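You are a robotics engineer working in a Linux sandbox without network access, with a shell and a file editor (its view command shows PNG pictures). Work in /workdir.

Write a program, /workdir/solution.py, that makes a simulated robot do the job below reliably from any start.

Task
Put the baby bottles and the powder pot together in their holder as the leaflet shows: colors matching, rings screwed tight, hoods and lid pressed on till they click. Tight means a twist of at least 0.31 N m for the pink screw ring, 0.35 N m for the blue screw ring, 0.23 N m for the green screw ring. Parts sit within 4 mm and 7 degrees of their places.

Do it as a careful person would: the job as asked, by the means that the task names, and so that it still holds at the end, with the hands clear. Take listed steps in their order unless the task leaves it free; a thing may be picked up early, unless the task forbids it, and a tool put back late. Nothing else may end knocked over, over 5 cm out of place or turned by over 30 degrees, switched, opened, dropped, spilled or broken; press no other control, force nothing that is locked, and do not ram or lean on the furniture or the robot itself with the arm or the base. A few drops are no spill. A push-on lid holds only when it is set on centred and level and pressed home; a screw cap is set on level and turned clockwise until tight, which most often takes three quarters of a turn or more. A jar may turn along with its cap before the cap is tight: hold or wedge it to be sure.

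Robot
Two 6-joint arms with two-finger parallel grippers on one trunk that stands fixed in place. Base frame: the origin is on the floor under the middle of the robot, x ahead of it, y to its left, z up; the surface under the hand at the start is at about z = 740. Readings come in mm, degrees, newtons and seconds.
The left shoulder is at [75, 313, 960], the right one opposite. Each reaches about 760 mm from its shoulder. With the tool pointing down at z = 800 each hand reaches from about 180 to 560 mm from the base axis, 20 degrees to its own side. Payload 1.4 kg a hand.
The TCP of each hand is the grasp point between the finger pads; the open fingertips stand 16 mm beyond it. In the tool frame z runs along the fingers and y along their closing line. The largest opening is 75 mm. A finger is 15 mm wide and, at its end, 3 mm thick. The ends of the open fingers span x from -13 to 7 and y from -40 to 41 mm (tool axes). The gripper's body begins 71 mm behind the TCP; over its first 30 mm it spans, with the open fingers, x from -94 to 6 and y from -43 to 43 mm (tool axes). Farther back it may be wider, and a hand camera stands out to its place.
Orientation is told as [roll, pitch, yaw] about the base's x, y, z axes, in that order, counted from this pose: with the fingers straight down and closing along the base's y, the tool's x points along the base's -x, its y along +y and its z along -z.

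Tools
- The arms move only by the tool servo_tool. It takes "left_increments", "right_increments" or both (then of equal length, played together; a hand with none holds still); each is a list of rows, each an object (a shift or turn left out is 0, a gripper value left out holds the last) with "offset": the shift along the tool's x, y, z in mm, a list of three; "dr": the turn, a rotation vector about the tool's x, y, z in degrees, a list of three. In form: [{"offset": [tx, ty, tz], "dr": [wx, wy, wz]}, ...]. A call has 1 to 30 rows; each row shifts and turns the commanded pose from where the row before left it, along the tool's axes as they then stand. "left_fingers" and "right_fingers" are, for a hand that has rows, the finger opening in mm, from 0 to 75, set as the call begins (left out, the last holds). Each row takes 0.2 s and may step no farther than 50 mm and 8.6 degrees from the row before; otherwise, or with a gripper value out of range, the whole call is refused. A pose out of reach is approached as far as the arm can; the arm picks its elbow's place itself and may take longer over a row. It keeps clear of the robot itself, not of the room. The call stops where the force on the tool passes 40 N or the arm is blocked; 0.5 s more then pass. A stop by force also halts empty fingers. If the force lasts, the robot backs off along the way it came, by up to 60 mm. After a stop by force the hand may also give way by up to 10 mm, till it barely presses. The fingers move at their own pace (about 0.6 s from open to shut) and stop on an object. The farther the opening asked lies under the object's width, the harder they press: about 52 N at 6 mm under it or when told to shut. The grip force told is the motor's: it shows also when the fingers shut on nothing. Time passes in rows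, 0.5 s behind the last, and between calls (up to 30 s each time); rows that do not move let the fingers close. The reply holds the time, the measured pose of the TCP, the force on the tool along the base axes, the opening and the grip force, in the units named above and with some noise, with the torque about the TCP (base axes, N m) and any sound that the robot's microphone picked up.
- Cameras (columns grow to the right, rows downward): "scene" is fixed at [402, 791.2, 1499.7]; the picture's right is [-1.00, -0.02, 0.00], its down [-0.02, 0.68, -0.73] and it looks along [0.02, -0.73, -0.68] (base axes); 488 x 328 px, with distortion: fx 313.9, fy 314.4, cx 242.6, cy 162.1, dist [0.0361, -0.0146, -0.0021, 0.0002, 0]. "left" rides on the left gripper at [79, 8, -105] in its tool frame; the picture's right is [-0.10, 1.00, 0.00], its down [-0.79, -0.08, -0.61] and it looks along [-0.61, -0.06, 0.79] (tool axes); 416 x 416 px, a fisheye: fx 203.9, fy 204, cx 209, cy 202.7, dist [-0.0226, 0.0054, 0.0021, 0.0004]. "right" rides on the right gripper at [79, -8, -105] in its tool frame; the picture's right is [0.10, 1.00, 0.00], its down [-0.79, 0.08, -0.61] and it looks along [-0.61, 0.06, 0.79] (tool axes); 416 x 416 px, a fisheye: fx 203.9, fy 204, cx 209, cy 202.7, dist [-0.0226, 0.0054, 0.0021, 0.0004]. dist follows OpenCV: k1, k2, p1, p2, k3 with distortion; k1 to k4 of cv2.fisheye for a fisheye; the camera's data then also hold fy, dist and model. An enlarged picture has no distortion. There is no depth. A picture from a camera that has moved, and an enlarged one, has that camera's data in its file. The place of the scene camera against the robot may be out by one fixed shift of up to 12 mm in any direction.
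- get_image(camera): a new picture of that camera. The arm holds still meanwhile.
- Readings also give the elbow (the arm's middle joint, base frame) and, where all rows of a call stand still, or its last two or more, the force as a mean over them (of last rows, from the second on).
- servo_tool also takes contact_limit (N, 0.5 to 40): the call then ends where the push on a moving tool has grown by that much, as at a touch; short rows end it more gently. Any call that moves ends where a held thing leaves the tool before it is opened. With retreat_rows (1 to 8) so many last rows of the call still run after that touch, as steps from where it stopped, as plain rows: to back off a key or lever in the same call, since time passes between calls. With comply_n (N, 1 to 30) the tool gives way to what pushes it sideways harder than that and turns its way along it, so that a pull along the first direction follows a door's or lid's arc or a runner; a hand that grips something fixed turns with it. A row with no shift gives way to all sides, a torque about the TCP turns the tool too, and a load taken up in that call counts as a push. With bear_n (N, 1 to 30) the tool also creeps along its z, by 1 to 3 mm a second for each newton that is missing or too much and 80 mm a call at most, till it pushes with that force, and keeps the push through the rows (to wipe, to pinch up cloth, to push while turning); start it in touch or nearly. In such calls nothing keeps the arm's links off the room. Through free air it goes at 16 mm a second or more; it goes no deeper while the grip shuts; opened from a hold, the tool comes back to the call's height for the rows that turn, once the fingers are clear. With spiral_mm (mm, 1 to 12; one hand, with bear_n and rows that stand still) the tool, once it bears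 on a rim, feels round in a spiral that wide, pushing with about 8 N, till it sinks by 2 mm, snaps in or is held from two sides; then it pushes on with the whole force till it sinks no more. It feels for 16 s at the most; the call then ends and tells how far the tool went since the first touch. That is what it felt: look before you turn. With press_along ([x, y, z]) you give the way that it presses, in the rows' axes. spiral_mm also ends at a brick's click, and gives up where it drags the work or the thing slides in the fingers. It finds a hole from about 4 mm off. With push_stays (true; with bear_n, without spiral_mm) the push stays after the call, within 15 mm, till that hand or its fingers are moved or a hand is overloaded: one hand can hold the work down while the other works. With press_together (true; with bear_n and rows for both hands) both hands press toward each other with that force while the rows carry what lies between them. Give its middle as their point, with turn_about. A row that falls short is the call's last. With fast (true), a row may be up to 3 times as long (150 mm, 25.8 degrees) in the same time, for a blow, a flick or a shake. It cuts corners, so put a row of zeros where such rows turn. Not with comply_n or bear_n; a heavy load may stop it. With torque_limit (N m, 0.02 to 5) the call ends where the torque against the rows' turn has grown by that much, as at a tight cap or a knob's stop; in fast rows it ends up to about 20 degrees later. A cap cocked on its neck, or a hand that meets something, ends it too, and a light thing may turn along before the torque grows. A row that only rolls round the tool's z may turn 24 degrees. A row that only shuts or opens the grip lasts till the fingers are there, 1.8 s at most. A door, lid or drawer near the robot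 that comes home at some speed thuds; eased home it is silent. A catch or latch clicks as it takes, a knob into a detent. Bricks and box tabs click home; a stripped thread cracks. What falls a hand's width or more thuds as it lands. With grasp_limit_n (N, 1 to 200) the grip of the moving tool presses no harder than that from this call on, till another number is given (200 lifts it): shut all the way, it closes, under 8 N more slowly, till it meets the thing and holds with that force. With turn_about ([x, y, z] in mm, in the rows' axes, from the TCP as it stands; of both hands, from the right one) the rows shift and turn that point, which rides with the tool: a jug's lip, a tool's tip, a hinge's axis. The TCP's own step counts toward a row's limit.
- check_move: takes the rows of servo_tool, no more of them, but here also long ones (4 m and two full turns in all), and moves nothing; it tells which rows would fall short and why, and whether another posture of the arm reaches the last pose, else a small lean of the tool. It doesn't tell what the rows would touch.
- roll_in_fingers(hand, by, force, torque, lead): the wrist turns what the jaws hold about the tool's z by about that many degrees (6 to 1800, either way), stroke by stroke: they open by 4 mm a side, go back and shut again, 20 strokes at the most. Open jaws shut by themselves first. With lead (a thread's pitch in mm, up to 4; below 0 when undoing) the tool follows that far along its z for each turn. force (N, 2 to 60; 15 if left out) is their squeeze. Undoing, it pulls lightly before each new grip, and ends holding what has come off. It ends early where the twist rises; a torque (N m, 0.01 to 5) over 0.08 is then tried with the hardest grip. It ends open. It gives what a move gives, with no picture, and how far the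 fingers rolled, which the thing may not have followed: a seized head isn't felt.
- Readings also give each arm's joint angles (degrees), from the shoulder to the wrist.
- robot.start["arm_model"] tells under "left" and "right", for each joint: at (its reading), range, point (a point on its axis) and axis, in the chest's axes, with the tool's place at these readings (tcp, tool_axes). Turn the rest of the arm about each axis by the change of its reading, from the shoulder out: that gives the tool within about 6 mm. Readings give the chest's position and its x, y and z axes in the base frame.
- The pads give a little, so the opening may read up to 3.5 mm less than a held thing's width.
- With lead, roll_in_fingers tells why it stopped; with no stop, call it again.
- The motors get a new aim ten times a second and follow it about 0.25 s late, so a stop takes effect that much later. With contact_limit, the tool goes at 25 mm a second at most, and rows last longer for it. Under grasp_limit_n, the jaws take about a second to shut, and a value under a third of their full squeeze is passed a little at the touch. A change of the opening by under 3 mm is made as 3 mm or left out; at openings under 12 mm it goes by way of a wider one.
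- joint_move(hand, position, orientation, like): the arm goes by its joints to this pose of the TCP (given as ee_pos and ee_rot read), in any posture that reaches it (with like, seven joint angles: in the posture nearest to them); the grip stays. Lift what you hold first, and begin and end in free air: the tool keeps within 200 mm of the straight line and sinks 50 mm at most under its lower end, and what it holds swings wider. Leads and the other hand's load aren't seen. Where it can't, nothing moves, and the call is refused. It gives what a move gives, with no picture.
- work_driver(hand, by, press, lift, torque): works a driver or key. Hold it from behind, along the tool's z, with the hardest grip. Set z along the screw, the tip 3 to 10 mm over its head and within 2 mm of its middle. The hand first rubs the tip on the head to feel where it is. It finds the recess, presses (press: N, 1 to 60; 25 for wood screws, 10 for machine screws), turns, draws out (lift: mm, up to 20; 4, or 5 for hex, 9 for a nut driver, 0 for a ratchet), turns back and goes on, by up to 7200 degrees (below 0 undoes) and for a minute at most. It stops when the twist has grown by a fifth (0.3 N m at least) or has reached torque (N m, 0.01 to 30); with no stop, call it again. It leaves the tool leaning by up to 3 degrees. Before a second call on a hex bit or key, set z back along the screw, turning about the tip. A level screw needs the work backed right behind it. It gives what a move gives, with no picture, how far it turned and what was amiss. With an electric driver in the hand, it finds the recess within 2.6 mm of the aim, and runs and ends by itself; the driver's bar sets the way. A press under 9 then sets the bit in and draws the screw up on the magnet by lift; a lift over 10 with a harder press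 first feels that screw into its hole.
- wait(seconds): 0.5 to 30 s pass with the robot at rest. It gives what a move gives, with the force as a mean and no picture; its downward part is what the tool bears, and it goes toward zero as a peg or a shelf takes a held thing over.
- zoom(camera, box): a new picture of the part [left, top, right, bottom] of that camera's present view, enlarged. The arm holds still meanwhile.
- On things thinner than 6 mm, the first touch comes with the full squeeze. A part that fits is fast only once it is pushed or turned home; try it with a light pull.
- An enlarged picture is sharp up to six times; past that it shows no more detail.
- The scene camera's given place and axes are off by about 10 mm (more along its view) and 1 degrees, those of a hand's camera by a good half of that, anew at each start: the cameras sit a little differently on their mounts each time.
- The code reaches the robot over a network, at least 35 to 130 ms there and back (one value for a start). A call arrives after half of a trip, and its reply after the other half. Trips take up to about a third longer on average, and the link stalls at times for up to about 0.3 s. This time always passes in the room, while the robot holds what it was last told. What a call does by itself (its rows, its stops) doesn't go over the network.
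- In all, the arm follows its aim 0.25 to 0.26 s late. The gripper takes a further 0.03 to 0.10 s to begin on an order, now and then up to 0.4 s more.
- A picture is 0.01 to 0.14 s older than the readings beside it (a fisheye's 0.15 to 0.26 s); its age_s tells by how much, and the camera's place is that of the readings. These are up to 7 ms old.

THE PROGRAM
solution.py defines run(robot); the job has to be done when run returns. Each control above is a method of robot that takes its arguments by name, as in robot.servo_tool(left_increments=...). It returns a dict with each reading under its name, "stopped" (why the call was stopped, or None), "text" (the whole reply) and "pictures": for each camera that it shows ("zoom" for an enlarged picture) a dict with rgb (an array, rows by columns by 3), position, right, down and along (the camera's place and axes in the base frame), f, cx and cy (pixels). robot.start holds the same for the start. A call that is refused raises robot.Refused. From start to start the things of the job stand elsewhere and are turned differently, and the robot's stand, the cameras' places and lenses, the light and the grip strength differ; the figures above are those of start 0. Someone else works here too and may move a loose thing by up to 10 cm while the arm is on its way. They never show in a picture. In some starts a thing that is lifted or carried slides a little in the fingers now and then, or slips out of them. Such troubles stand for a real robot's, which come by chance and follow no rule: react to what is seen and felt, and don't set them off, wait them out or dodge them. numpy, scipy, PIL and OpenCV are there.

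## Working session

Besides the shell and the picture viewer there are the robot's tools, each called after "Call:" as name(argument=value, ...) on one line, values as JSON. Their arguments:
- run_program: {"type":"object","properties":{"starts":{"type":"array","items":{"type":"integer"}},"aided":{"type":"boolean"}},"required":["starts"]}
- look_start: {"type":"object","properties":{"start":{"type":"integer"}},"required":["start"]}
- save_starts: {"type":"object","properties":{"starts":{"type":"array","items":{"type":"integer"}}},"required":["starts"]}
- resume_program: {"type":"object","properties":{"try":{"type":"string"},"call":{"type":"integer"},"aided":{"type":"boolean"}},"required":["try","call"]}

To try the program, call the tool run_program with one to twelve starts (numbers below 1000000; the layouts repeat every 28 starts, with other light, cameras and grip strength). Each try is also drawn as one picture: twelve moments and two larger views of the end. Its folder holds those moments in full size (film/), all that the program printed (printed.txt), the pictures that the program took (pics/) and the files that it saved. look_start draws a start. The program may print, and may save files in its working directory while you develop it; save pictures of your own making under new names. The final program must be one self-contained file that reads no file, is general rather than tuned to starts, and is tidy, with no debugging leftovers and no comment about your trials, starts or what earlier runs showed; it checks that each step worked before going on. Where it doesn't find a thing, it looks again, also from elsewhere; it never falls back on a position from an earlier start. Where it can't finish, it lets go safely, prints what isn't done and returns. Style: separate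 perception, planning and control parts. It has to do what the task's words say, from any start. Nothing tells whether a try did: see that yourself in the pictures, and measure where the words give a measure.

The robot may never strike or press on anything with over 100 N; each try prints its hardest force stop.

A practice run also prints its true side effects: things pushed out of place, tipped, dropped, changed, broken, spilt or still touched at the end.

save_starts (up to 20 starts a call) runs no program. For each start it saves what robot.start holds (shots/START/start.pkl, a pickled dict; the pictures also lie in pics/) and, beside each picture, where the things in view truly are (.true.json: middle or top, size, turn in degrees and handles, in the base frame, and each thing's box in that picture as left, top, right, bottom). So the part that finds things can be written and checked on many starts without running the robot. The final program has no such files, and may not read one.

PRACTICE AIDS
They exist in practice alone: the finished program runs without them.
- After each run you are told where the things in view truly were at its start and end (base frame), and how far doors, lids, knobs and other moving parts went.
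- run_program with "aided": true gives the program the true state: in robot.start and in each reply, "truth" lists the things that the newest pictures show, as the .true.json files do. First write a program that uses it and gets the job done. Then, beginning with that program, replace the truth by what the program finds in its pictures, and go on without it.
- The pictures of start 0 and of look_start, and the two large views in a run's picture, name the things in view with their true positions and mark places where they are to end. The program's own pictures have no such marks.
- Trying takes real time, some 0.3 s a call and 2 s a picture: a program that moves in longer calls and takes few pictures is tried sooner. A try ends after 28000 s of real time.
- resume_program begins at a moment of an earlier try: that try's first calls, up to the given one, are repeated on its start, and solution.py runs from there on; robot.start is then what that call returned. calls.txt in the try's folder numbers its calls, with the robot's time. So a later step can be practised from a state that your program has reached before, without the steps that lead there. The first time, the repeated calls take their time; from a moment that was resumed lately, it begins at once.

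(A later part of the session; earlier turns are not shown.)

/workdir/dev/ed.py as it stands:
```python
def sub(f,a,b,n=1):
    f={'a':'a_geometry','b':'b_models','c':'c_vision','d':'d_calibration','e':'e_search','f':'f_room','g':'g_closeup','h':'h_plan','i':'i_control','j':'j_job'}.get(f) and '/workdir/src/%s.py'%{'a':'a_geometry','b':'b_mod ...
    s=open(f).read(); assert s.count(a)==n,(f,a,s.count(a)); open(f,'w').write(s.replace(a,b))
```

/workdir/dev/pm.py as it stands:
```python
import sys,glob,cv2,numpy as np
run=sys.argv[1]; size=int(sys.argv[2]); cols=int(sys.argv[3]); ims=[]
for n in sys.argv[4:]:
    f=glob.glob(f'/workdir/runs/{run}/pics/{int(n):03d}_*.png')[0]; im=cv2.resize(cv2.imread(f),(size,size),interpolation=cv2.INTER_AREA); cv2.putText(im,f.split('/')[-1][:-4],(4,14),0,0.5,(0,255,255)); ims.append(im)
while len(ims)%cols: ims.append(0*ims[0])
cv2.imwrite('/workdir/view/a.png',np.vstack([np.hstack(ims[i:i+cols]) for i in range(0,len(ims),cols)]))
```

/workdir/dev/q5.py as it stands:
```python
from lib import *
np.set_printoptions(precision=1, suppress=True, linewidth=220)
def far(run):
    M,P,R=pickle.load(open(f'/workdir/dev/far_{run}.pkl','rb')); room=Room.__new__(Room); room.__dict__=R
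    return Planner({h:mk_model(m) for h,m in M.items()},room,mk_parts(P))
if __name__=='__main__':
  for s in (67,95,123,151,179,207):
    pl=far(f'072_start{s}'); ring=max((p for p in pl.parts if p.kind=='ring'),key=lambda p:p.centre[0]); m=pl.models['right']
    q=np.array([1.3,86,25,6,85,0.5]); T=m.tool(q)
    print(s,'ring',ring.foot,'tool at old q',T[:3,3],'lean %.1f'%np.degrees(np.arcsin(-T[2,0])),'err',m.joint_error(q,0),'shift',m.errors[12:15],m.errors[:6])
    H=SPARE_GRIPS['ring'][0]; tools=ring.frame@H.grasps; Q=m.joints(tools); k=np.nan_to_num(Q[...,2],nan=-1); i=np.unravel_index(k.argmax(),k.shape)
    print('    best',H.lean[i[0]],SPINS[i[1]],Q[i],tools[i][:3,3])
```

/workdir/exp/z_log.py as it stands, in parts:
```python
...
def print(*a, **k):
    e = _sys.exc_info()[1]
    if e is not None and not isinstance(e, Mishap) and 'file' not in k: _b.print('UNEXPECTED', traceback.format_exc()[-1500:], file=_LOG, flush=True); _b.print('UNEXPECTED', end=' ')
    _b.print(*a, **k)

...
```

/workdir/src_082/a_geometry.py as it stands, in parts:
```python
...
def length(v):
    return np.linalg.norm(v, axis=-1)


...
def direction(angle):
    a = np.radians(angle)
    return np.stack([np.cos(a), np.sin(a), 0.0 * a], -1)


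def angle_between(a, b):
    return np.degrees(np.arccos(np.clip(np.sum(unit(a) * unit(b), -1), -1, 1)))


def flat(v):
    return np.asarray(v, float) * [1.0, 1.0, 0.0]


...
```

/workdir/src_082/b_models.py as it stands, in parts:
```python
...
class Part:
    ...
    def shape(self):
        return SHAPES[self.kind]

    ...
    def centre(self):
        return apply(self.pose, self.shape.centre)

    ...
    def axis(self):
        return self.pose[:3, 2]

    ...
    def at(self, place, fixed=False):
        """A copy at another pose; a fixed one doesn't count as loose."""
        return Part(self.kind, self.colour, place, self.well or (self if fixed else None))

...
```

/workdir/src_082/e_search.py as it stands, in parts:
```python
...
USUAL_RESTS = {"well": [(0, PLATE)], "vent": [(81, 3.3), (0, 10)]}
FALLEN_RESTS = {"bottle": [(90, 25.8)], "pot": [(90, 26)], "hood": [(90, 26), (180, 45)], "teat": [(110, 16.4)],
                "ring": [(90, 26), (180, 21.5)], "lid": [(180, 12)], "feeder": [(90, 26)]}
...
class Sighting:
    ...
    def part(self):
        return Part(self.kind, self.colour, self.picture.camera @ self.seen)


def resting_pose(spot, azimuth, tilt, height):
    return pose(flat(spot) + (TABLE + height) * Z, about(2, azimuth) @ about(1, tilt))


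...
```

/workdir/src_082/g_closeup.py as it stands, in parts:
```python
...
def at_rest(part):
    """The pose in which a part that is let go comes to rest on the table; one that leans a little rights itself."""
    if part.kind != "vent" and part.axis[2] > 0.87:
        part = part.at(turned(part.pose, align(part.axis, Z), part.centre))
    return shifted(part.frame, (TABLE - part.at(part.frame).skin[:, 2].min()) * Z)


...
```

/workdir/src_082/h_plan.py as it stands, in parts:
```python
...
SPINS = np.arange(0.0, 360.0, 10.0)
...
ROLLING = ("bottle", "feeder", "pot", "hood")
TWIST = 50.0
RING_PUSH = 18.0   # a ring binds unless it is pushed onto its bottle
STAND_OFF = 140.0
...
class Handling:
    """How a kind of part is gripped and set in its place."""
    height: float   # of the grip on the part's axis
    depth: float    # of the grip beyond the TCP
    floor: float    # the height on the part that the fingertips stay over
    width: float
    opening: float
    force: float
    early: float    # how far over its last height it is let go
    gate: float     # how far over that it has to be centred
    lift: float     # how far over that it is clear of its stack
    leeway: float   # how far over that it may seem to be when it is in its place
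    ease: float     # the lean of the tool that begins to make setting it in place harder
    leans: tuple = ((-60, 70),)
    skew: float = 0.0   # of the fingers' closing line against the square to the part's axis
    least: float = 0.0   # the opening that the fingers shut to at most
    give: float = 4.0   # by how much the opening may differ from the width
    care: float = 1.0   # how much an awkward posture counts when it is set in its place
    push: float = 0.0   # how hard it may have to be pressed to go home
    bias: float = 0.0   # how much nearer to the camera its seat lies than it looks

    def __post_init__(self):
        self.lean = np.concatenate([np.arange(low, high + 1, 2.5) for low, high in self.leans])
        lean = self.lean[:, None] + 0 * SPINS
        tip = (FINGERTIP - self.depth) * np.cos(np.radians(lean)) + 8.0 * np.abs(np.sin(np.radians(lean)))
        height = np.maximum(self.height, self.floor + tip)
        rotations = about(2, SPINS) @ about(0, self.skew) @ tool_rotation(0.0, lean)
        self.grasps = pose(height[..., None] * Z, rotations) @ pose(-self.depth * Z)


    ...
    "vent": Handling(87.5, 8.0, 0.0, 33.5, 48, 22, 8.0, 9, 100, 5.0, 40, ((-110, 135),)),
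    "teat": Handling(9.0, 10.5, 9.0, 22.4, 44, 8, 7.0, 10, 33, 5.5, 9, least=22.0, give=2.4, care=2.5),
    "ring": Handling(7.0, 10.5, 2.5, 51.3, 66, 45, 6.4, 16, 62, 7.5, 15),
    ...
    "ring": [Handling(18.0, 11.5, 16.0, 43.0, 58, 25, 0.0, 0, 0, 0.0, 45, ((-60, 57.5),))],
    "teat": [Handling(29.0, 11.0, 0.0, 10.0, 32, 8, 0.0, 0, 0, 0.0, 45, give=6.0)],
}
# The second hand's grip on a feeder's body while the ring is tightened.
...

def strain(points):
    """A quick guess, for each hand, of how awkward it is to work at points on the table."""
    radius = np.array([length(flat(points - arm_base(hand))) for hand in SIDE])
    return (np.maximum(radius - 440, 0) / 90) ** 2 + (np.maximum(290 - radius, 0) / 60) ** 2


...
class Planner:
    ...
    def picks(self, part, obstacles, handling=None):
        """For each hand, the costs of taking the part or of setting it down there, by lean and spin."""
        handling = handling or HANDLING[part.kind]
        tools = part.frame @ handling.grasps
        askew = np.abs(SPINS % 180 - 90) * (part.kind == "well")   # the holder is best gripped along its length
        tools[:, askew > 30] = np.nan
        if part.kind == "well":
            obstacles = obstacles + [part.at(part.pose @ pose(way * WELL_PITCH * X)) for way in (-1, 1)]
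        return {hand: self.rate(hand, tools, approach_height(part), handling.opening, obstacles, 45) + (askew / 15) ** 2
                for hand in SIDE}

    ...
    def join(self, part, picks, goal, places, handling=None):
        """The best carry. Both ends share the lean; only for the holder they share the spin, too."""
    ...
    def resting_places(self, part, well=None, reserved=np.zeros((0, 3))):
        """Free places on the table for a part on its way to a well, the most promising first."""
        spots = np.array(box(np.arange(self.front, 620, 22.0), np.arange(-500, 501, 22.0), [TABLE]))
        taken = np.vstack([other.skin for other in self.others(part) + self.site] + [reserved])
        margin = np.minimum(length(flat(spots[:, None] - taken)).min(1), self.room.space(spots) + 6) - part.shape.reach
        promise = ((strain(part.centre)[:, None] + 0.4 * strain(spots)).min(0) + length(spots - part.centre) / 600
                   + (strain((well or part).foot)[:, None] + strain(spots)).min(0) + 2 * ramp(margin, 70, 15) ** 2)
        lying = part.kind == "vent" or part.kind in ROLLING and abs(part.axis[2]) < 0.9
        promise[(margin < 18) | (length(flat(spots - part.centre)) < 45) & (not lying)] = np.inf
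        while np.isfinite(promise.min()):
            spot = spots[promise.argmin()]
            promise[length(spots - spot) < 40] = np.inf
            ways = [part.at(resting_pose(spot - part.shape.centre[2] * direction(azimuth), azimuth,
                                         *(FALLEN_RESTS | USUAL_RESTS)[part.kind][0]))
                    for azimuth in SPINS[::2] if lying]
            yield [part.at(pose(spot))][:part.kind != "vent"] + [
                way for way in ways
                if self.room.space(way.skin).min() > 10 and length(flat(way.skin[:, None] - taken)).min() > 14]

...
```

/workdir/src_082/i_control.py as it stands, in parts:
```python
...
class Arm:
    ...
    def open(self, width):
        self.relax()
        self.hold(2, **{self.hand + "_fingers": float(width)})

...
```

```bash
cd /workdir && python3 - <<'E'
import re
rows=[l.split() for l in open('runs/082_start330/calls.txt')]
out=[];last=None
for r in rows:
    n,t,k=int(r[0]),float(r[1]),r[3]
    if 370<t<1150 and k in('zoom','get_image'):
        out.append(f"{n}:{t:.0f}{k[0]}")
print(' '.join(out))
E
ls runs/082_start330/pics | grep png | sed -n 60,200p | tr '\n' ' '
```

```text
231:372z 234:392g 235:393z 241:404g 242:405z 251:424g 252:424z 259:440g 260:441z 261:442z 263:443z 265:447z 269:452z 272:455z 277:482g 278:482z 286:499g 287:499z 296:518g 297:518z 305:534g 306:535z 307:535z 309:537z 311:540z 315:545z 318:548z 321:555g 322:556z 333:572g 334:573z 335:573z 337:574z 339:577z 340:577z 348:587z 353:595g 354:596z 371:624g 372:624g 374:628g 375:628g 377:631g 378:631g 380:634g 381:634g 383:640g 384:640g 386:644g 387:644g 389:648g 390:648g 392:654g 393:654g 395:657g 396:658g 398:660g 399:660g 402:683g 403:683z 413:703g 414:704z 415:704z 417:705z 419:708z 421:710z 429:721z 434:762g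 435:763z 439:797g 440:798z 444:832g 445:833z 449:867g 450:868z 453:874z 457:907g 458:908z 463:920z 467:954g 468:954z 472:988g 473:989z 492:1046g 493:1047z 497:1081g 498:1082z 503:1117g 504:1118z
196_zoom.png 198_zoom.png 209_zoom.png 215_right.png 216_zoom.png 225_right.png 226_zoom.png 227_zoom.png 229_zoom.png 231_zoom.png 240_zoom.png 244_right.png 245_zoom.png 253_right.png 254_zoom.png 255_zoom.png 258_zoom.png 260_zoom.png 263_zoom.png 266_zoom.png 270_right.png 271_zoom.png 277_right.png 278_zoom.png 288_left.png 289_zoom.png 297_left.png 298_zoom.png 299_zoom.png 301_zoom.png 303_zoom.png 307_zoom.png 311_zoom.png 317_right.png 318_zoom.png 326_right.png 327_zoom.png 337_left.png 338_zoom.png 347_left.png 348_zoom.png 349_zoom.png 351_zoom.png 353_zoom.png 357_zoom.png 360_zoom.png 363_left.png 364_zoom.png 376_left.png 377_zoom.png 378_zoom.png 380_zoom.png 382_zoom.png 383_zoom.png 391_zoom.png 397_right.png 398_zoom.png 415_left.png 416_right.png 419_left.png 420_right.png 422_left.png 423_right.png 425_left.png 426_right.png 428_left.png 429_right.png 431_left.png 432_right.png 434_left.png 435_right.png 437_left.png 438_right.png 440_left.png 441_right.png 443_left.png 444_right.png 448_right.png 449_zoom.png 459_right.png 460_zoom.png 461_zoom.png 463_zoom.png 465_zoom.png 467_zoom.png 476_zoom.png 482_left.png 483_zoom.png 488_left.png 489_zoom.png 493_left.png 494_zoom.png 499_left.png 500_zoom.png 503_zoom.png 507_left.png 508_zoom.png 514_zoom.png 518_left.png 519_zoom.png 524_left.png 525_zoom.png 545_left.png 546_zoom.png 550_left.png 551_zoom.png 557_left.png 558_zoom.png 571_left.png 572_zoom.png 577_left.png 578_zoom.png 582_left.png 583_zoom.png 587_left.png 588_zoom.png 597_left.png 598_zoom.png 600_zoom.png 602_zoom.png 604_zoom.png 611_zoom.png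 614_left.png 615_zoom.png 652_left.png 653_zoom.png 658_zoom.png 660_zoom.png 665_zoom.png 679_left.png 680_zoom.png 681_zoom.png 683_zoom.png 685_zoom.png 691_zoom.png 696_right.png 697_zoom.png 704_right.png 705_zoom.png 706_zoom.png 708_zoom.png 
```

```bash
cd /workdir && python3 dev/pm.py 082_start330 300 5 363 364 376 377 378 380 382 383 391 482 483 499 500 503 514 && sed -n 318,350p runs/082_start330/calls.txt | tr '\n' ';'
```

```text
318 548.5 s zoom;319 550.4 s joint_move;320 554.7 s servo_tool;321 554.8 s get_image;322 555.6 s zoom;323 557.6 s servo_tool;324 559.2 s servo_tool;325 560.8 s servo_tool;326 562.8 s servo_tool;327 563.6 s joint_move;328 565.1 s servo_tool;329 566.9 s servo_tool;330 567.7 s joint_move;331 569.3 s servo_tool;332 572.2 s servo_tool;333 572.2 s get_image;334 572.8 s zoom;335 573.0 s zoom;336 574.4 s servo_tool;337 574.5 s zoom;338 576.6 s servo_tool;339 576.7 s zoom;340 577.0 s zoom;341 578.6 s servo_tool;342 579.8 s servo_tool;343 581.7 s servo_tool;344 582.5 s joint_move;345 584.5 s servo_tool;346 585.5 s servo_tool;347 587.1 s servo_tool;348 587.1 s zoom;349 588.6 s joint_move;350 592.2 s servo_tool;
```

View /workdir/view/a.png

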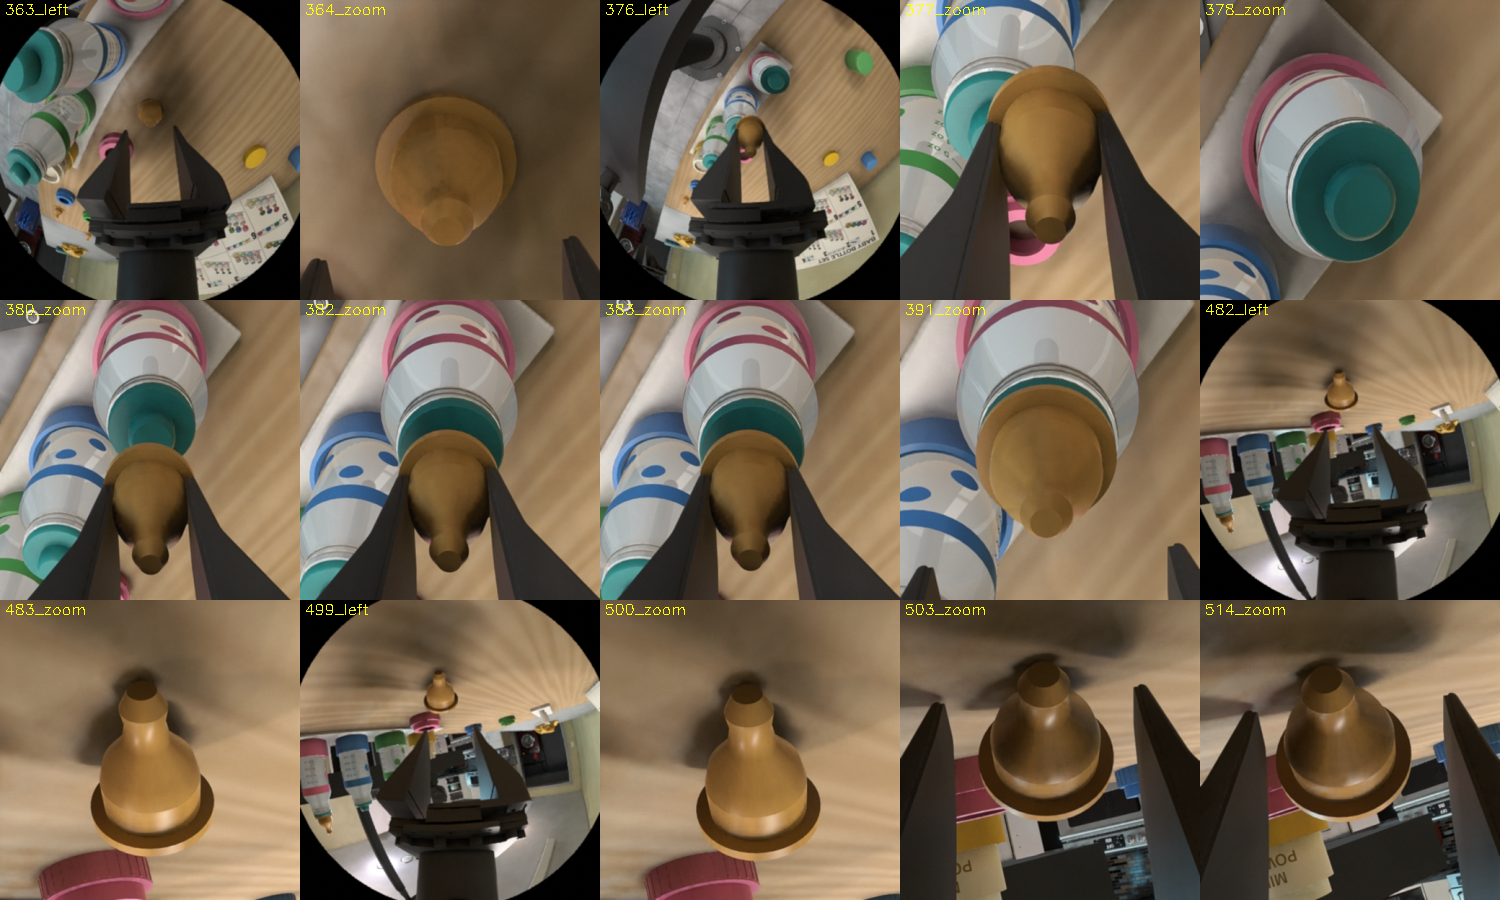

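```bash
cd /workdir && cat exp/z_drop.py; cat exp/z_log.py; cat exp/z_far2.py; cat dev/ed.py; grep -n "def tool_rotation" -A8 src/a_geometry.py; grep -n "JOINT_M.. =" src/a_geometry.py; sed -n 130,211p src/e_search.py
```

```text
# development only: lets go of each kind once, to exercise the recovery
_DROPPED = set()
def _drop(self, arm, rest):
    h = self.hold.handling; log('FORCED DROP', self.hold.part.name); print('(forced drop: %s)' % self.hold.part.name)
    arm.open(min(arm.opening + 12, WIDEST)); arm.line(shifted(arm.tool, rest * Z)); arm.shut(h)
    self.check(arm)
_rise0 = Job.rise
def _rise(self, arm, height, **k):
    if self.hold and height > 30 and self.hold.part.kind not in _DROPPED and self.hold.part.kind not in ('bottle', 'pot', 'feeder') and arm.q[2] > 45:
        _DROPPED.add(self.hold.part.kind)
        arm.line(shifted(arm.tool, 24 * Z)); _drop(self, arm, 25)
    return _rise0(self, arm, height, **k)
Job.rise = _rise
_lay0 = Job.lay_down
def _lay(self, arm, end):
    if self.hold.part.kind == 'well' and 'site' not in _DROPPED:
        _DROPPED.add('site'); arm.line(shifted(end, 20 * Z)); _drop(self, arm, 30)
    return _lay0(self, arm, end)
Job.lay_down = _lay
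_fh = Job.find_holder
def _find_holder(self, pictures):
    w = self.planner.wells; b = [p.foot.round() for p in w[::3]]
    n = len(cross_check(pictures, w, [p for p in self.parts if p.loose])) if not any(p.well for p in self.parts) else -1
    _fh(self, pictures); log('HOLDER', n, b, '->', [p.foot.round() for p in w[::3]], _true((w[1].centre + w[2].centre) / 2))
Job.find_holder = _find_holder


# ---------------------------------------------------------------- development log
import pickle, time as _time, functools, traceback, os, copy
np.set_printoptions(precision=1, suppress=True, linewidth=220)
_LOG = open('log.txt', 'w'); _PICS = open('looks.pkl', 'wb'); _S = dict(calls=0, job=None, depth=0, pics=0, truth=None)
def log(*a):
    j = _S['job']; t = j.body.reply['time'] if j else 0
    print('%6.1f #%d' % (t, _S['calls']), '  ' * _S['depth'], *a, file=_LOG, flush=True)
def _lean(T): return int(round(np.degrees(np.arcsin(-T[2, 0]))))
def _fmt(v):
    if isinstance(v, Part): return '%s@%s/%.0f' % (v.name, v.centre.round(1), angle_between(v.axis, Z))
    if isinstance(v, Arm): return v.hand[0].upper()
    if isinstance(v, Carry): return 'Carry(%s %s%s lean %d -> %s %s lean %d cost %.1f)' % (v.hand, _fmt(v.part), '' if v.handling is HANDLING[v.part.kind] else ' SPARE', _lean(v.part.frame @ v.grasp), 'seat' if v.goal.well else 'rest', v.goal.centre.round(), _lean(v.end), v.cost)
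    if isinstance(v, np.ndarray) and v.shape == (4, 4): return 'T%s yaw %d lean %d' % (v[:3, 3].round(1), heading(-v[:3, 0]), _lean(v))
    if isinstance(v, np.ndarray): return str(v.round(1)) if v.size < 7 else 'arr%s' % (v.shape,)
    if isinstance(v, (tuple, list)): return '(' + ', '.join(_fmt(x) for x in v[:5]) + ')'
    if isinstance(v, float): return '%.2f' % v
    if isinstance(v, Picture): return 'pic%d' % getattr(v, 'number', -1)
    if isinstance(v, Fit): return 'Fit q%.2f s%.2f' % (v.quality, v.share)
    if isinstance(v, Sighting): return 'Sight %.2f %s' % (v.score, _fmt(v.part))
    return str(v)[:60]
def _wrap(cls, name, after=None):
    f = getattr(cls, name)
    @functools.wraps(f)
    def g(self, *a, **k):
        log(name, *[_fmt(x) for x in a]); _S['depth'] += 1
        try: r = f(self, *a, **k)
        except Mishap as e: log('MISHAP', e); raise
        finally: _S['depth'] -= 1
        extra = after(self, *a) if after else ''
        if r is not None or extra: log(' ', name, '->', _fmt(r), extra or '')
        return r
    setattr(cls, name, g)
def _true(point, n=1):
    T = _S['truth'] or []
    T = sorted(T, key=lambda t: length(np.array(t['centre']) - point))[:n]
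    return ' '.join('[%s %s yaw %s tilt %s z%s]' % (t['name'], t['centre'], t['yaw'], t['tilt'], t['foot_top_z']) for t in T)
_call = Body.call
_JL = open('joints.txt', 'w')
def _logged_call(self, control, ways=None, **k):
    r = _call(self, control, ways, **k); _S['calls'] += 1
    if r.get('truth'): _S['truth'] = r['truth']
    if control == 'servo_tool':
        special = {x: (v if isinstance(v, bool) else np.round(v, 2)) for x, v in k.items() if not x.endswith(('increments','along'))}
        for h in SIDE:
            if h + '_increments' in k and (r['stopped'] or r.get('heard') or set(special) - {'left_fingers', 'right_fingers'}):
                a = self.arms[h]
                log('.', h[0], len(k[h + '_increments']), ' '.join('%s=%s' % x for x in special.items()), _fmt(a.tool), 'F', r.get(h + '_mean force', r[h + '_ft_force']), 'M', r[h + '_ft_torque'], 'w', a.opening, 'gf', r[h + '_grasp_force'], r.get('heard') or '', (r['stopped'] or '')[:70],
                    {x: v for x, v in r.items() if not x.startswith(('left', 'right', 'chest', 'stop')) and x not in ('stopped', 'text', 'time', 'truth', 'pictures', 'heard')} or '')
    return r
Body.call = _logged_call
_pinit = Picture.__init__
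def _logged_picture(self, data, arm):
    _pinit(self, data, arm); j = _S['job']; self.number = _S['pics']; _S['pics'] += 1
    d = dict(data); d['rgb'] = cv2.imencode('.png', data['rgb'])[1]
    parts = [(p.kind, p.colour, p.pose, j.parts.index(p.well) if p.well else None) for p in j.parts] if j else []
    pickle.dump(dict(n=self.number, data=d, hand=arm.hand, q=arm.q, slack=arm.slack, w=arm.opening, model=dict(arm.model.__dict__), parts=parts, truth=_S['truth'], held=j.parts.index(j.hold.part) if j and j.hold else None), _PICS); _PICS.flush()
Picture.__init__ = _logged_picture
def _wrapf(name, show):
    f = globals()[name]
    def g(*a, **k):
        r = f(*a, **k); s = show(r, *a)
        if s: log('~', name, s)
        return r
    globals()[name] = g
_wrapf('fit_tilted', lambda r, pic, part, *a: '%s %s d%s score %.2f %s' % (_fmt(pic), _fmt(r[0]), (r[0].centre - part.centre).round(1), r[1], _true(r[0].centre)))
_wrapf('overlap', lambda r, pic, part, *a: part.well is not None and not pic.lens.fisheye and _S['job'].hold is not None and '%s %.2f' % (part.kind, r))
_wrapf('judge', lambda r, pic, part, *a: not pic.lens.fisheye and '%s %s d%s %s' % (_fmt(pic), _fmt(r), (r.part.centre - part.centre).round(1), _true(r.part.centre)))
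_wrapf('fit_parts', lambda r, pic, parts, *a: not pic.lens.fisheye and (len(parts) > 1 or parts[0].kind == 'well' or np.array_equal(a[1], (10, 10, 2.0)) or np.array_equal(a[1], (4, 4, 2.0))) and _S['job'] and _S['job'].planner and '%s %s %s d%s' % (_fmt(pic), [p.kind for p in parts], _fmt(r), (apply(r.motion, parts[-1].centre) - parts[-1].centre).round(1)))
_review = review
def review(picture, parts, carried):
    before = [p.centre for p in parts]; _review(picture, parts, carried)
    moved = ['%s %s' % (p.name, (p.centre - b).round()) for p, b in zip(parts, before) if length(p.centre - b) > 9]
    if moved: log('~ review', _fmt(picture), 'moved', moved)
for _n in ('take_stock', 'look_round', 'take', 'relay', 'seat', 'sight_seat', 'press', 'tighten', 'screw_down', 'steady', 'twist', 'press_home', 'let_go', 'lower_on', 'inspect', 'put_away', 'put_aside', 'put_down_here'):
    _wrap(Job, _n)
_wrap(Job, 'look_at_held', lambda j, arm: 'inside %s axis %s' % (j.hold.inside[:3, 3].round(1), (100 * j.hold.inside[:3, 2]).round()))
_lo = Job.is_down
def _lower(self, arm, seat):
    r = _lo(self, arm, seat); log('  is_down', r); log('  lowered', ((arm.tool @ self.hold.inside)[:3, 3] - seat).round(1)); return r
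Job.is_down = _lower
_so = Job.slide_on
def _slide_on(self, arm, seat):
    def tr():
        T = self.body.call('get_image', camera=arm.hand).get('truth') if AIDED else None
        if not T: return ''
        c = (arm.tool @ self.hold.inside)[:3, 3]; near = lambda k: min([t for t in T if k in t['name']], key=lambda t: length(flat(np.array(t['centre']) - c)), default=None)
        t, v = near('teat'), near('vent')
        ax = unit(flat(arm.tool[:3, 0])); R = np.array([ax, np.cross(Z, ax)])
        return '?' if t is None or v is None else 'd%s tilt %d/%d z%d' % ((R @ (np.array(t['centre']) - v['centre'])).round().astype(int), t['tilt'], v['tilt'], t['foot_top_z'][0])
    w = arm.opening; a = tr(); log('before', a); z = (arm.tool @ self.hold.inside)[2, 3] - seat[2] + 7; r = _so(self, arm, seat); log('SLIDE', r, 'z %.1f %.1f' % (z, (arm.tool @ self.hold.inside)[2, 3] - seat[2] + 7), 'lean', _lean(arm.tool), 'q3 %.0f' % arm.q[2], 'w', w, arm.opening, 'gf', arm.reading('grasp_force'), '|', a, '|', tr()); return r
Job.slide_on = _slide_on
_ror = Job.rest_on_rim
def _rest_on_rim(arm, place, depth):
    z0 = arm.tool[2, 3]; r = _ror(arm, place, depth); log('REST asked %.1f went %.1f datum %+.1f F' % (depth, z0 - arm.tool[2, 3], (r - place)[2, 3]), arm.reading('ft_force'), 'foot z %.1f' % r[2, 3]); return r
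Job.rest_on_rim = staticmethod(_rest_on_rim)
_ls = Job.look_at_seat
def _look_at_seat(self, arm, well, seat):
    n = _S['pics']; r = _ls(self, arm, well, seat); log('GATE pic%d' % n, self.hold.part.kind, 'prior', seat.round(2).tolist(), 'd', (r - seat).round(1)); return r
Job.look_at_seat = _look_at_seat
_ex = Body.exert
def _exert(self, efforts):
    r = _ex(self, efforts)
    for h, e in efforts.items():
        a = self.arms[h]; log('. push', h[0], '%.0f' % length(e[1]), _fmt(a.tool), 'F', a.reading('ft_force'), 'w', a.opening, self.reply.get('heard') or '', r or '')
    return r
Body.exert = _exert
_ds = Job.descend
def _descend(self, arm, tool, height):
    c = _S['calls']
    try: _ds(self, arm, tool, height)
    finally: log('DESC', (arm.tool - tool)[:3, 3].round(1), 'q3 %.0f' % arm.q[2], 'droop', arm.droop.round(1), 'calls', _S['calls'] - c, 'grace', self.planner.grace)
Job.descend = _descend
_mv = Body.move
def _move(self, routes, *a, **k):
    r = _mv(self, routes, *a, **k)
    if r == FELL_SHORT: log('SHORT', {h: (self.arms[h].q - routes[h][-1]).round(1) for h in routes}, {h: self.arms[h].q for h in routes})
    return r
Body.move = _move
_centre = Arm.centre
def _logged_centre(self, point, target, within, *more):
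    a = (target - apply(self.tool, point)).round(1); c = _S['calls']; _centre(self, point, target, within, *more)
    log('centre', a, '->', (target - apply(self.tool, point)).round(1), _S['calls'] - c)
Arm.centre = _logged_centre
_step = Job.step
def _logged_step(self):
    state = {k: v for k, v in self.__dict__.items() if k not in ('body', 'arms')}
    arms = {h: {k: v for k, v in a.__dict__.items() if k != 'body'} for h, a in self.arms.items()}
    def plain(o):
        return o
    if not os.path.exists('room.pkl'): pickle.dump(self.planner.room.__dict__, open('room.pkl', 'wb'))
    P = self.parts
    pickle.dump(dict(parts=[(p.kind, p.colour, p.pose, P.index(p.well) if p.well else None, p in self.fast, self.hops[p]) for p in P], front=self.planner.front,
                     failures=dict(self.failures), surveys=self.surveys, unsure=self.unsure, holder_set=self.holder_set,
                     arms={h: dict(model=dict(a.model.__dict__), lens=dict(a.lens.__dict__), q=a.q, slack=a.slack, droop=a.droop, trail=a.trail) for h, a in self.arms.items()}),
                open('state_%d.pkl' % _S['calls'], 'wb'))
    log('=== step, cpu %.0f' % _time.process_time())
    if STOP_AT and STOP_AT(self): return False
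    return _step(self)
Job.step = _logged_step
STOP_AT = lambda job: sum(job.failures.values()) > 7; RESUME = None; AIDED = True
def _resumed(robot, folder, call):
    st = pickle.load(open(f'{folder}/state_{call}.pkl', 'rb')); first = robot.start
    start = pickle.load(open('/workdir/shots/0/start.pkl', 'rb'))
    robot.start = dict(robot.wait(seconds=0.5), pictures=start['pictures']); job = Job(robot); _S['calls'] = call + 1
    for h, a in job.arms.items():
        d = st['arms'][h]; a.model.__dict__.update(d['model']); a.lens.__dict__.update(d['lens']); a.slack, a.droop, a.trail = d['slack'], d['droop'], d['trail']
    job.parts[:] = [Part(*p[:3]) for p in st['parts']]
    for p, (_, _, _, w, fast, hops) in zip(job.parts, st['parts']):
        p.well = None if w is None else job.parts[w]; job.hops[p] = hops
        if fast: job.fast.add(p)
    room = Room.__new__(Room); room.__dict__ = pickle.load(open(f'{folder}/room.pkl', 'rb'))
    job.planner = Planner({h: a.model for h, a in job.arms.items()}, room, job.parts); job.planner.front = st['front']
    job.surveys, job.unsure, job.holder_set = st['surveys'], st['unsure'], st['holder_set']
    job.take_stock = lambda: None
    return job
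def run(robot):
    job = _resumed(robot, *RESUME) if RESUME else Job(robot); _S['job'] = job
    try: job.assemble()
    except Mishap as mishap: print(f"Stopping: {mishap}")
    except Exception: traceback.print_exc(file=_LOG); _LOG.flush(); print(traceback.format_exc()[-900:])
    job.report(); print('time %.0f calls %d cpu %.0f' % (job.body.reply['time'], _S['calls'], _time.process_time()))
import sys as _sys, builtins as _b
def print(*a, **k):
    e = _sys.exc_info()[1]
    if e is not None and not isinstance(e, Mishap) and 'file' not in k: _b.print('UNEXPECTED', traceback.format_exc()[-1500:], file=_LOG, flush=True); _b.print('UNEXPECTED', end=' ')
    _b.print(*a, **k)

_play = Body.play
def _logged_play(self, steps, ways=None, **o):
    before = {h: (self.arms[h].q.copy(), self.arms[h].aim if self.arms[h].command is not None else np.full(6, np.nan), self.arms[h].slack.copy()) for h in steps}
    r = _play(self, steps, ways, **o); who = _sys._getframe(1).f_code.co_name
    for h in steps:
        a = self.arms[h]; aim = a.aim if a.command is not None else np.full(6, np.nan)
        _b.print(_S['calls'], h, who, len(steps[h]), int(a.effort is IDLE), *np.round(np.r_[before[h][0], before[h][1], before[h][2], a.q, aim, a.way, a.droop, a.trail], 3), file=_JL, flush=True)
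    return r
Body.play = _logged_play
_relax = Arm.relax
def _logged_relax(self):
    if self.curbed: log('CURBED', self.hand, self.q, 'effort' if self.effort is not IDLE else '')
    _relax(self)
Arm.relax = _logged_relax

def run(robot):
    job = Job(robot); _S['job'] = job; job.take_stock(); pl = job.planner
    ring = max((p for p in job.parts if p.kind == 'ring'), key=lambda p: p.centre[0])
    if ring.centre[0] > 750:
        ring.pose = shifted(ring.pose, 5 * X)
        def looked(self, handling):
            for tag in ('open', 'shut'):
                if tag == 'shut': self.shut(handling)
                guess = ring.at(shifted(ring.pose, 8 * Z))
                pic = self.close_up([guess], 25); s = fit_loose(pic, guess, [])
                corner = apply(self.tool, [7.5, 0, 15]) - s.part.foot
                log('FAR', tag, _fmt(pic), _fmt(s), 'foot in tool', apply(inverse(self.tool), s.part.foot).round(1), 'corner height %.1f radial %.1f' % (corner[2], corner @ unit(flat(self.tool[:3, 2]))), 'w', self.opening, 'q', self.q, 'F', self.reading('ft_force'))
            if self.holds(handling): return True
            self.open(handling.opening); return False
        Arm.grip = looked; todo = [ring]
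    else:
        todo = sorted((p for p in job.parts if p.kind == 'vent' and p.centre[0] > 580), key=lambda p: -p.centre[0])
        def looked(self, handling):
            a = self.enlarged([130, 130, 290, 290]); self.shut(handling); b = self.enlarged([130, 130, 290, 290])
            log('FAR', _fmt(a), _fmt(b), 'skew', handling.skew, 'width', handling.width, 'w', self.opening, self.reading('grasp_force'), 'q', self.q, 'F', self.reading('ft_force'))
            if self.holds(handling): return True
            self.open(handling.opening); return False
        Arm.grip = looked
    for part in todo:
        first = part.centre
        for _ in range(6):
            carry = None
            for arm in job.arms.values(): arm.command = None
            try:
                carry = pl.somehow(lambda: pl.unblocked(pl.hop(part))); print('grace', pl.grace, 'lean', carry.lean); job.carry(carry)
            except Mishap as m:
                print(part.name, m); pl.failed += [carry] if carry else []; job.let_go()
            if length(part.centre - first) > 40: print(part.name, 'moved'); break
def sub(f,a,b,n=1):
    f={'a':'a_geometry','b':'b_models','c':'c_vision','d':'d_calibration','e':'e_search','f':'f_room','g':'g_closeup','h':'h_plan','i':'i_control','j':'j_job'}.get(f) and '/workdir/src/%s.py'%{'a':'a_geometry','b':'b_models','c':'c_vision','d':'d_calibration','e':'e_search','f':'f_room','g':'g_closeup','h':'h_plan','i':'i_control','j':'j_job'}[f] or f
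    s=open(f).read(); assert s.count(a)==n,(f,a,s.count(a)); open(f,'w').write(s.replace(a,b))
137:def tool_rotation(yaw, lean):
138-    """Fingers closing level; a positive lean swings them away from the camera's side."""
139-    return about(2, yaw) @ about(1, -np.asarray(lean, float)) @ DOWN
140-
141-
142-def arm_base(hand):
143-    return np.array([60.0, 300.0 * SIDE[hand], 960.0])
144-
145-
32:JOINT_MIN = np.array([-148.0, -88.0, 14.0, -88.0, 2.0, -118.0])
33:JOINT_MAX = np.array([173.0, 118.0, 175.0, 88.0, 178.0, 118.0])
    for seed, centre in zip(sightings, centres):
        near = [s for s, gap in zip(sightings, length(flat(centres - centre)))
                if gap < radius and (s.kind, s.colour) == (seed.kind, seed.colour)]
        groups.append(list({id(s.picture): s for s in sorted(near, key=lambda s: s.score)}.values()))
    groups.sort(key=lambda group: -sum(s.score ** 4 for s in group))
    tracks, missing, taken = [], list(wanted), []
    for group in groups:
        centre = np.median([s.part.centre for s in group], 0)
        if (group[0].kind, group[0].colour) in missing and all(length(flat(centre - t)) > 28 for t in taken):
            missing.remove((group[0].kind, group[0].colour))
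            tracks.append(group)
            taken.append(centre)
    return tracks


def merged(track, centre=None):
    """One part out of its sightings."""
    parts = [sighting.part for sighting in track]
    weights = np.array([s.score ** 4 / length(s.seen[:3, 3]) ** 2 for s in track])
    axes = np.array([part.axis for part in parts])
    leader = max(axes, key=lambda axis: weights[angle_between(axes, axis) < 20].sum())
    weights = weights * (angle_between(axes, leader) < 20)
    axis = unit(weights @ axes) if leader[2] < 0.9 else Z
    centre = weights @ np.array([part.centre for part in parts]) / weights.sum() if centre is None else centre
    return parts[0].at(pose(centre - parts[0].shape.centre[2] * axis, align(Z, axis)))


def holder_wells(middle, azimuth):
    return [Part("well", colour, resting_pose(middle + offset * direction(azimuth), azimuth, 0, PLATE))
            for colour, offset in zip(WELL_ORDER, WELL_OFFSETS)]


def holder_through(wells):
    """All wells of the holder, from two or more of them that agree; none if there are no such."""
    for count in (4, 3, 2):
        for some in itertools.combinations(wells, count):
            offsets = np.array([WELL_OFFSETS[WELL_ORDER.index(well.colour)] for well in some])
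            feet = np.array([flat(well.foot) for well in some])
            azimuth = heading((offsets - offsets.mean()) @ feet)
            middles = feet - np.outer(offsets, direction(azimuth))
            if np.ptp(offsets) > 0 and length(middles - middles.mean(0)).max() < 7:
                return holder_wells(middles.mean(0), azimuth)
    return []


def cross_check(pictures, parts, known=()):
    """Sightings of the parts in all the pictures that should show them."""
    sightings = [judge(picture, part, 5.0, [*known, *(p for p in parts if length(p.centre - part.centre) > 40)], 1.5)
                 for part in parts for picture in pictures
                 if length(part.centre - picture.eye) < 620 and picture.sees(part.centre)]
    return [sighting for sighting in sightings if sighting.score > 0.42]


def seek(pictures, wanted, known, fallen):
    """Those of the wanted parts on which two or more of the pictures agree."""
    sightings = [s for picture in pictures for s in detect(picture, wanted, known, True, fallen)]
    leads = [merged(track) for track in gather(sightings, 4 * wanted, 16.0)]
    sightings = [sighting for lead in leads for sighting in cross_check(pictures, [lead], known)]
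    return [merged(track) for track in gather(sightings, wanted, 16.0) if len(track) > 1]


def lacking(parts, stacks=STACKS):
    wanted = kit(stacks)
    for part in parts:
        wanted.remove((part.kind, part.colour))
    return wanted


def take_stock(pictures):
    """Calibrates the arms on the survey's pictures and tells where the parts are."""
    for model in {picture.model for picture in pictures}:
        model.tint = wood_tint([picture for picture in pictures if picture.model is model])
    sightings = [sighting for picture in pictures for sighting in detect(picture, KIT)]
    single = [item for item in KIT if KIT.count(item) == 1]
    for wanted, radius, least in ((single, 60.0, 0.55), (KIT, 20.0, 0.5)):
        tracks = gather([s for s in sightings if s.score > least], wanted, radius)
        calibrate(pictures, [track for track in tracks if len(track) > 1])
    leads = [merged(track) for track in gather(sightings, KIT + 2 * [("teat", "amber")], 16.0)]
    tracks = [track for track in gather(cross_check(pictures, leads), KIT, 16.0) if len(track) > 1]
    parts = [merged(track, centre) for track, centre in zip(tracks, calibrate(pictures, tracks))]
    parts = holder_through([p for p in parts if p.kind == "well"]) + [p for p in parts if p.kind != "well"]
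    return parts + seek(pictures, lacking(parts), parts, False)
```

```bash
cd /workdir && ls -t dev | head -30; ls -t runs/081_*/ | head -20; python3 dev/pm.py 082_start330 300 5 397 398 415 416 419
```

```text
e93.py
r2.py
e92.py
r6.py
far_079_start319.pkl
r5.py
r4.py
r3.py
far_080_start235.pkl
far_080_start319.pkl
e91.py
r1.py
e90.py
e3.py
pm.py
e2.py
e1.py
s5.py
s4.py
s1.py
s3.py
s2.py
q10.py
o1.txt
o2.txt
far_066_start111.pkl
far_061_start97.pkl
far_060_start82.pkl
far_068_start124.pkl
far_066_start109.pkl
runs/081_start67/:
film
joints.txt
printed.txt
log.txt
looks.pkl
pics
solution.py
calls.txt
film.png

runs/081_start151/:
film
joints.txt
printed.txt
log.txt
looks.pkl
pics
solution.py
calls.txt
```

```bash
cd /workdir/dev && cat > e94.py <<'E'
from ed import sub
sub('h','''    bias: float = 0.0   # how much nearer to the camera its seat lies than it looks
''','''    bias: float = 0.0   # how much nearer to the camera its seat lies than it looks
    tilt: float = 180.0   # of the part, up to which it may be taken in this way
''')
sub('h','''5.5, 9, least=22.0, give=2.4, care=2.5),''','''5.5, 9, least=22.0, give=2.4, care=2.5, tilt=60.0),''')
sub('h','''    "teat": [Handling(29.0, 11.0, 0.0, 10.0, 32, 8, 0.0, 0, 0, 0.0, 45, give=6.0)],
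''','''    "teat": [Handling(29.0, 11.0, 0.0, 10.0, 32, 8, 0.0, 0, 0, 0.0, 45, give=6.0),
             Handling(13.0, 10.0, 5.0, 26.0, 48, 8, 0.0, 0, 0, 0.0, 45, ((-70, -57.5), (72.5, 125)),
                      least=21.0, give=10.0)],
''')
sub('h','''        tools[:, askew > 30] = np.nan
''','''        tools[:, (askew > 30) | (angle_between(part.axis, Z) > handling.tilt)] = np.nan
''')
sub('h','''        lying = part.kind == "vent" or part.kind in ROLLING and abs(part.axis[2]) < 0.9
        promise[(margin < 18) | (length(flat(spots - part.centre)) < 45) & (not lying)] = np.inf
''','''        lying = ways_to_lie(part)
        promise[(margin < 18) | (length(flat(spots - part.centre)) < 45) & (not lying)] = np.inf
''')
sub('h','''            ways = [part.at(resting_pose(spot - part.shape.centre[2] * direction(azimuth), azimuth,
                                         *(FALLEN_RESTS | USUAL_RESTS)[part.kind][0]))
                    for azimuth in SPINS[::2] if lying]
''','''            ways = [part.at(resting_pose(spot - part.shape.centre[2] * direction(azimuth), azimuth, *rest))
                    for azimuth, rest in lying]
''')
sub('h','''def strain(points):''','''def ways_to_lie(part):
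    """The azimuths and rests in which a part that lies may be put down again, as it can't always be stood up.

    A teat rights itself from its rim's edge, and is best stood up when it points away from the robot.
    """
    if part.kind == "vent" or part.kind in ROLLING and abs(part.axis[2]) < 0.9:
        return [(azimuth, (FALLEN_RESTS | USUAL_RESTS)[part.kind][0]) for azimuth in SPINS[::2]]
    if part.kind == "teat" and part.axis[2] < 0.95:
        ahead = [(azimuth, FALLEN_RESTS["teat"][0]) for azimuth in (-40, 0, 40)]
        return [(azimuth, TEAT_ON_EDGE) for azimuth in SPINS[::2]] + ahead
    return []


def strain(points):''')
sub('h','''TWIST = 50.0
''','''TEAT_ON_EDGE = (30, 8.9)
TWIST = 50.0
''')
sub('g','''    if part.kind != "vent" and part.axis[2] > 0.87:''','''    if part.kind != "vent" and part.axis[2] > (0.7 if part.kind == "teat" else 0.87):''')
E
PYTHONPATH=. python3 e94.py && cat r6.py | head -40; ls ../runs/081_start67/ | head -20; ls ../runs/07*/room.pkl ../runs/06*/room.pkl 2>/dev/null | tail -8
```

```text
from q5 import *
ims=[]
for run in ('079_start319','080_start319','080_start235','072_start123'):
    pl=far(run); ring=max((p for p in pl.parts if p.kind=='ring'),key=lambda p:p.centre[0]); H=SPARE_GRIPS['ring'][0]; m=pl.models['right']; R=pl.room
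    im=np.zeros(R.heights.shape+(3,),np.uint8); im[R.wood]=(90,70,40); hh=R.heights; im[hh>0]=np.stack([np.clip(100+3*hh,0,255),np.clip(200-2*hh,0,255),0*hh+60],-1)[hh>0]
    k=6; im=cv2.resize(im,None,fx=k,fy=k,interpolation=cv2.INTER_NEAREST)
    px=lambda p: tuple((((p-R.ORIGIN)/R.CELL+.5)*k)[1::-1].astype(int).tolist())
    for p in pl.parts:
        for s in p.skin: cv2.circle(im,px(s),1,(80,160,255),-1)
    print(run)
    for row in (-1,-2):
      tools=ring.frame@H.grasps[row]; Q=m.nearest(tools,6.5)
      for i in np.flatnonzero(np.nan_to_num(Q[:,2])>14):
        mid,rad=gripper_balls('right',H.opening); P=apply(m.tool(Q[i]),mid); g=R.distance(P)-rad; j=g.argmin()
        print('  lean',H.lean[row],'spin',SPINS[i],Q[i],'true lean %.1f'%angle_between(m.tool(Q[i])[:3,2],-Z),pl.gaps('right',Q[i][None],H.opening,[])[:,0],'ball',mid[j],P[j]); cv2.circle(im,px(P[j]),int(2+rad[j]/5*k),(255,255,255),1)
    ims.append(im[100*k:,70*k:150*k])
Image.fromarray(np.vstack([np.hstack(ims[:2]),np.hstack(ims[2:])])).save('/workdir/view/a.png')
calls.txt
film
film.png
joints.txt
log.txt
looks.pkl
pics
printed.txt
solution.py
../runs/077_start125/room.pkl
../runs/077_start129/room.pkl
../runs/077_start130/room.pkl
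../runs/077_start133/room.pkl
../runs/077_start136/room.pkl
../runs/077_start143/room.pkl
../runs/077_start145/room.pkl
../runs/077_start155/room.pkl
```

```bash
cd /workdir/dev && cat q5.py | head -30; grep -l "state_" *.py | head; ls ../runs/077_start125/state_* | tr '\n' ' '; grep -n "take " ../runs/077_start125/log.txt | grep Carry | cut -c1-120 | head -20
```

```text
from lib import *
np.set_printoptions(precision=1, suppress=True, linewidth=220)
def far(run):
    M,P,R=pickle.load(open(f'/workdir/dev/far_{run}.pkl','rb')); room=Room.__new__(Room); room.__dict__=R
    return Planner({h:mk_model(m) for h,m in M.items()},room,mk_parts(P))
if __name__=='__main__':
  for s in (67,95,123,151,179,207):
    pl=far(f'072_start{s}'); ring=max((p for p in pl.parts if p.kind=='ring'),key=lambda p:p.centre[0]); m=pl.models['right']
    q=np.array([1.3,86,25,6,85,0.5]); T=m.tool(q)
    print(s,'ring',ring.foot,'tool at old q',T[:3,3],'lean %.1f'%np.degrees(np.arcsin(-T[2,0])),'err',m.joint_error(q,0),'shift',m.errors[12:15],m.errors[:6])
    H=SPARE_GRIPS['ring'][0]; tools=ring.frame@H.grasps; Q=m.joints(tools); k=np.nan_to_num(Q[...,2],nan=-1); i=np.unravel_index(k.argmax(),k.shape)
    print('    best',H.lean[i[0]],SPINS[i[1]],Q[i],tools[i][:3,3])
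dr.py
flex.py
lib.py
q3.py
roomview.py
t2.py
../runs/077_start125/state_112.pkl ../runs/077_start125/state_180.pkl ../runs/077_start125/state_206.pkl ../runs/077_start125/state_230.pkl ../runs/077_start125/state_256.pkl ../runs/077_start125/state_270.pkl ../runs/077_start125/state_335.pkl ../runs/077_start125/state_360.pkl ../runs/077_start125/state_388.pkl ../runs/077_start125/state_39.pkl ../runs/077_start125/state_407.pkl ../runs/077_start125/state_472.pkl ../runs/077_start125/state_504.pkl ../runs/077_start125/state_540.pkl ../runs/077_start125/state_553.pkl ../runs/077_start125/state_611.pkl ../runs/077_start125/state_62.pkl ../runs/077_start125/state_648.pkl ../runs/077_start125/state_692.pkl ../runs/077_start125/state_701.pkl ../runs/077_start125/state_704.pkl ../runs/077_start125/state_728.pkl ../runs/077_start125/state_765.pkl ../runs/077_start125/state_808.pkl ../runs/077_start125/state_829.pkl ../runs/077_start125/state_855.pkl ../runs/077_start125/state_892.pkl ../runs/077_start125/state_936.pkl ../runs/077_start125/state_950.pkl 3:  44.7 #39  take R Carry(right green well@[ 525.6 -222.7  768. ]/0 lean 7 -> rest [ 349. -200.  768.] lean 7 cost 5.0)
23: 155.9 #95  take R Carry(right blue well@[ 517.3 -143.6  768. ]/0 lean 7 -> rest [ 349. -120.  768.] lean 7 cost 5.1)
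40: 239.5 #145  take R Carry(right cream pot@[652.9 -68.8 790. ]/0 lean 40 -> seat [ 349. -280.  798.] lean 40 cost 5.6)
79: 324.4 #180  take R Carry(right green bottle@[391.5  51.3 820. ]/0 lean 12 -> seat [ 347. -198.  828.] lean 12 cost 0
110: 361.4 #206  take L Carry(left pink bottle@[381.2 127.5 820. ]/0 lean 0 -> seat [346. -38. 828.] lean 0 cost 0.0)
146: 396.9 #230  take L Carry(left blue bottle@[514.   69.3 820. ]/0 lean 15 -> seat [ 349. -119.  828.] lean 15 cost 0.
177: 431.7 #256  take R Carry(right teal vent@[ 318.7 -557.8  757.1]/81 lean 21 -> seat [ 348. -120.  862.] lean -60 cos
191: 515.2 #303  take R Carry(right teal vent@[ 329.  -562.9  757.1]/81 lean 30 -> seat [ 347. -119.  862.] lean -50 cos
230: 580.3 #335  take R Carry(right teal vent@[ 625.4 -256.   756.7]/82 lean 44 -> seat [346. -39. 862.] lean -38 cost 3
282: 622.6 #360  take R Carry(right teal vent@[ 559.5 -617.5  756.9]/81 lean 46 -> seat [ 348. -200.  862.] lean -35 cos
317: 664.1 #388  take R Carry(right amber teat@[ 414.7 -157.1  748. ]/0 lean 5 -> seat [346. -39. 873.] lean 5 cost 1.4)
331: 740.2 #440  take R Carry(right amber teat@[ 414.7 -162.9  748. ]/0 lean -2 -> seat [348. -39. 873.] lean -2 cost 2.
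366: 791.5 #472  take R Carry(right amber teat@[ 376.5 -367.2  748. ]/0 lean 0 -> seat [ 349. -199.  873.] lean 0 cost 0
401: 832.5 #504  take R Carry(right amber teat@[ 431.9 -285.4  748. ]/0 lean 0 -> seat [ 346. -119.  873.] lean 0 cost 0
437: 878.2 #540  take R Carry(right green ring@[ 377.5 -439.8  755. ]/0 lean 5 -> seat [ 347. -200.  864.] lean 5 cost 0
449: 943.7 #586  take R Carry(right green ring@[ 378.8 -439.8  755. ]/0 lean -7 -> seat [ 348. -199.  864.] lean -7 cost
507:1094.3 #648    take R Carry(right green feeder@[ 346.4 -198.8  856. ]/0 lean 0 -> seat [ 346. -199.  856.] lean 0 co
564:1166.4 #692  take R Carry(right blue ring@[ 493.7 -405.8  755. ]/0 lean 5 -> seat [ 347. -119.  864.] lean 5 cost 0.
572:1182.2 #701  take R Carry(right blue ring@[ 499.7 -404.   755. ]/0 lean 15 -> seat [ 347. -119.  864.] lean 15 cost 
576:1184.7 #704  take R Carry(right blue ring@[ 510.2 -333.   755. ]/0 lean -5 -> seat [ 347. -119.  864.] lean -5 cost 
```

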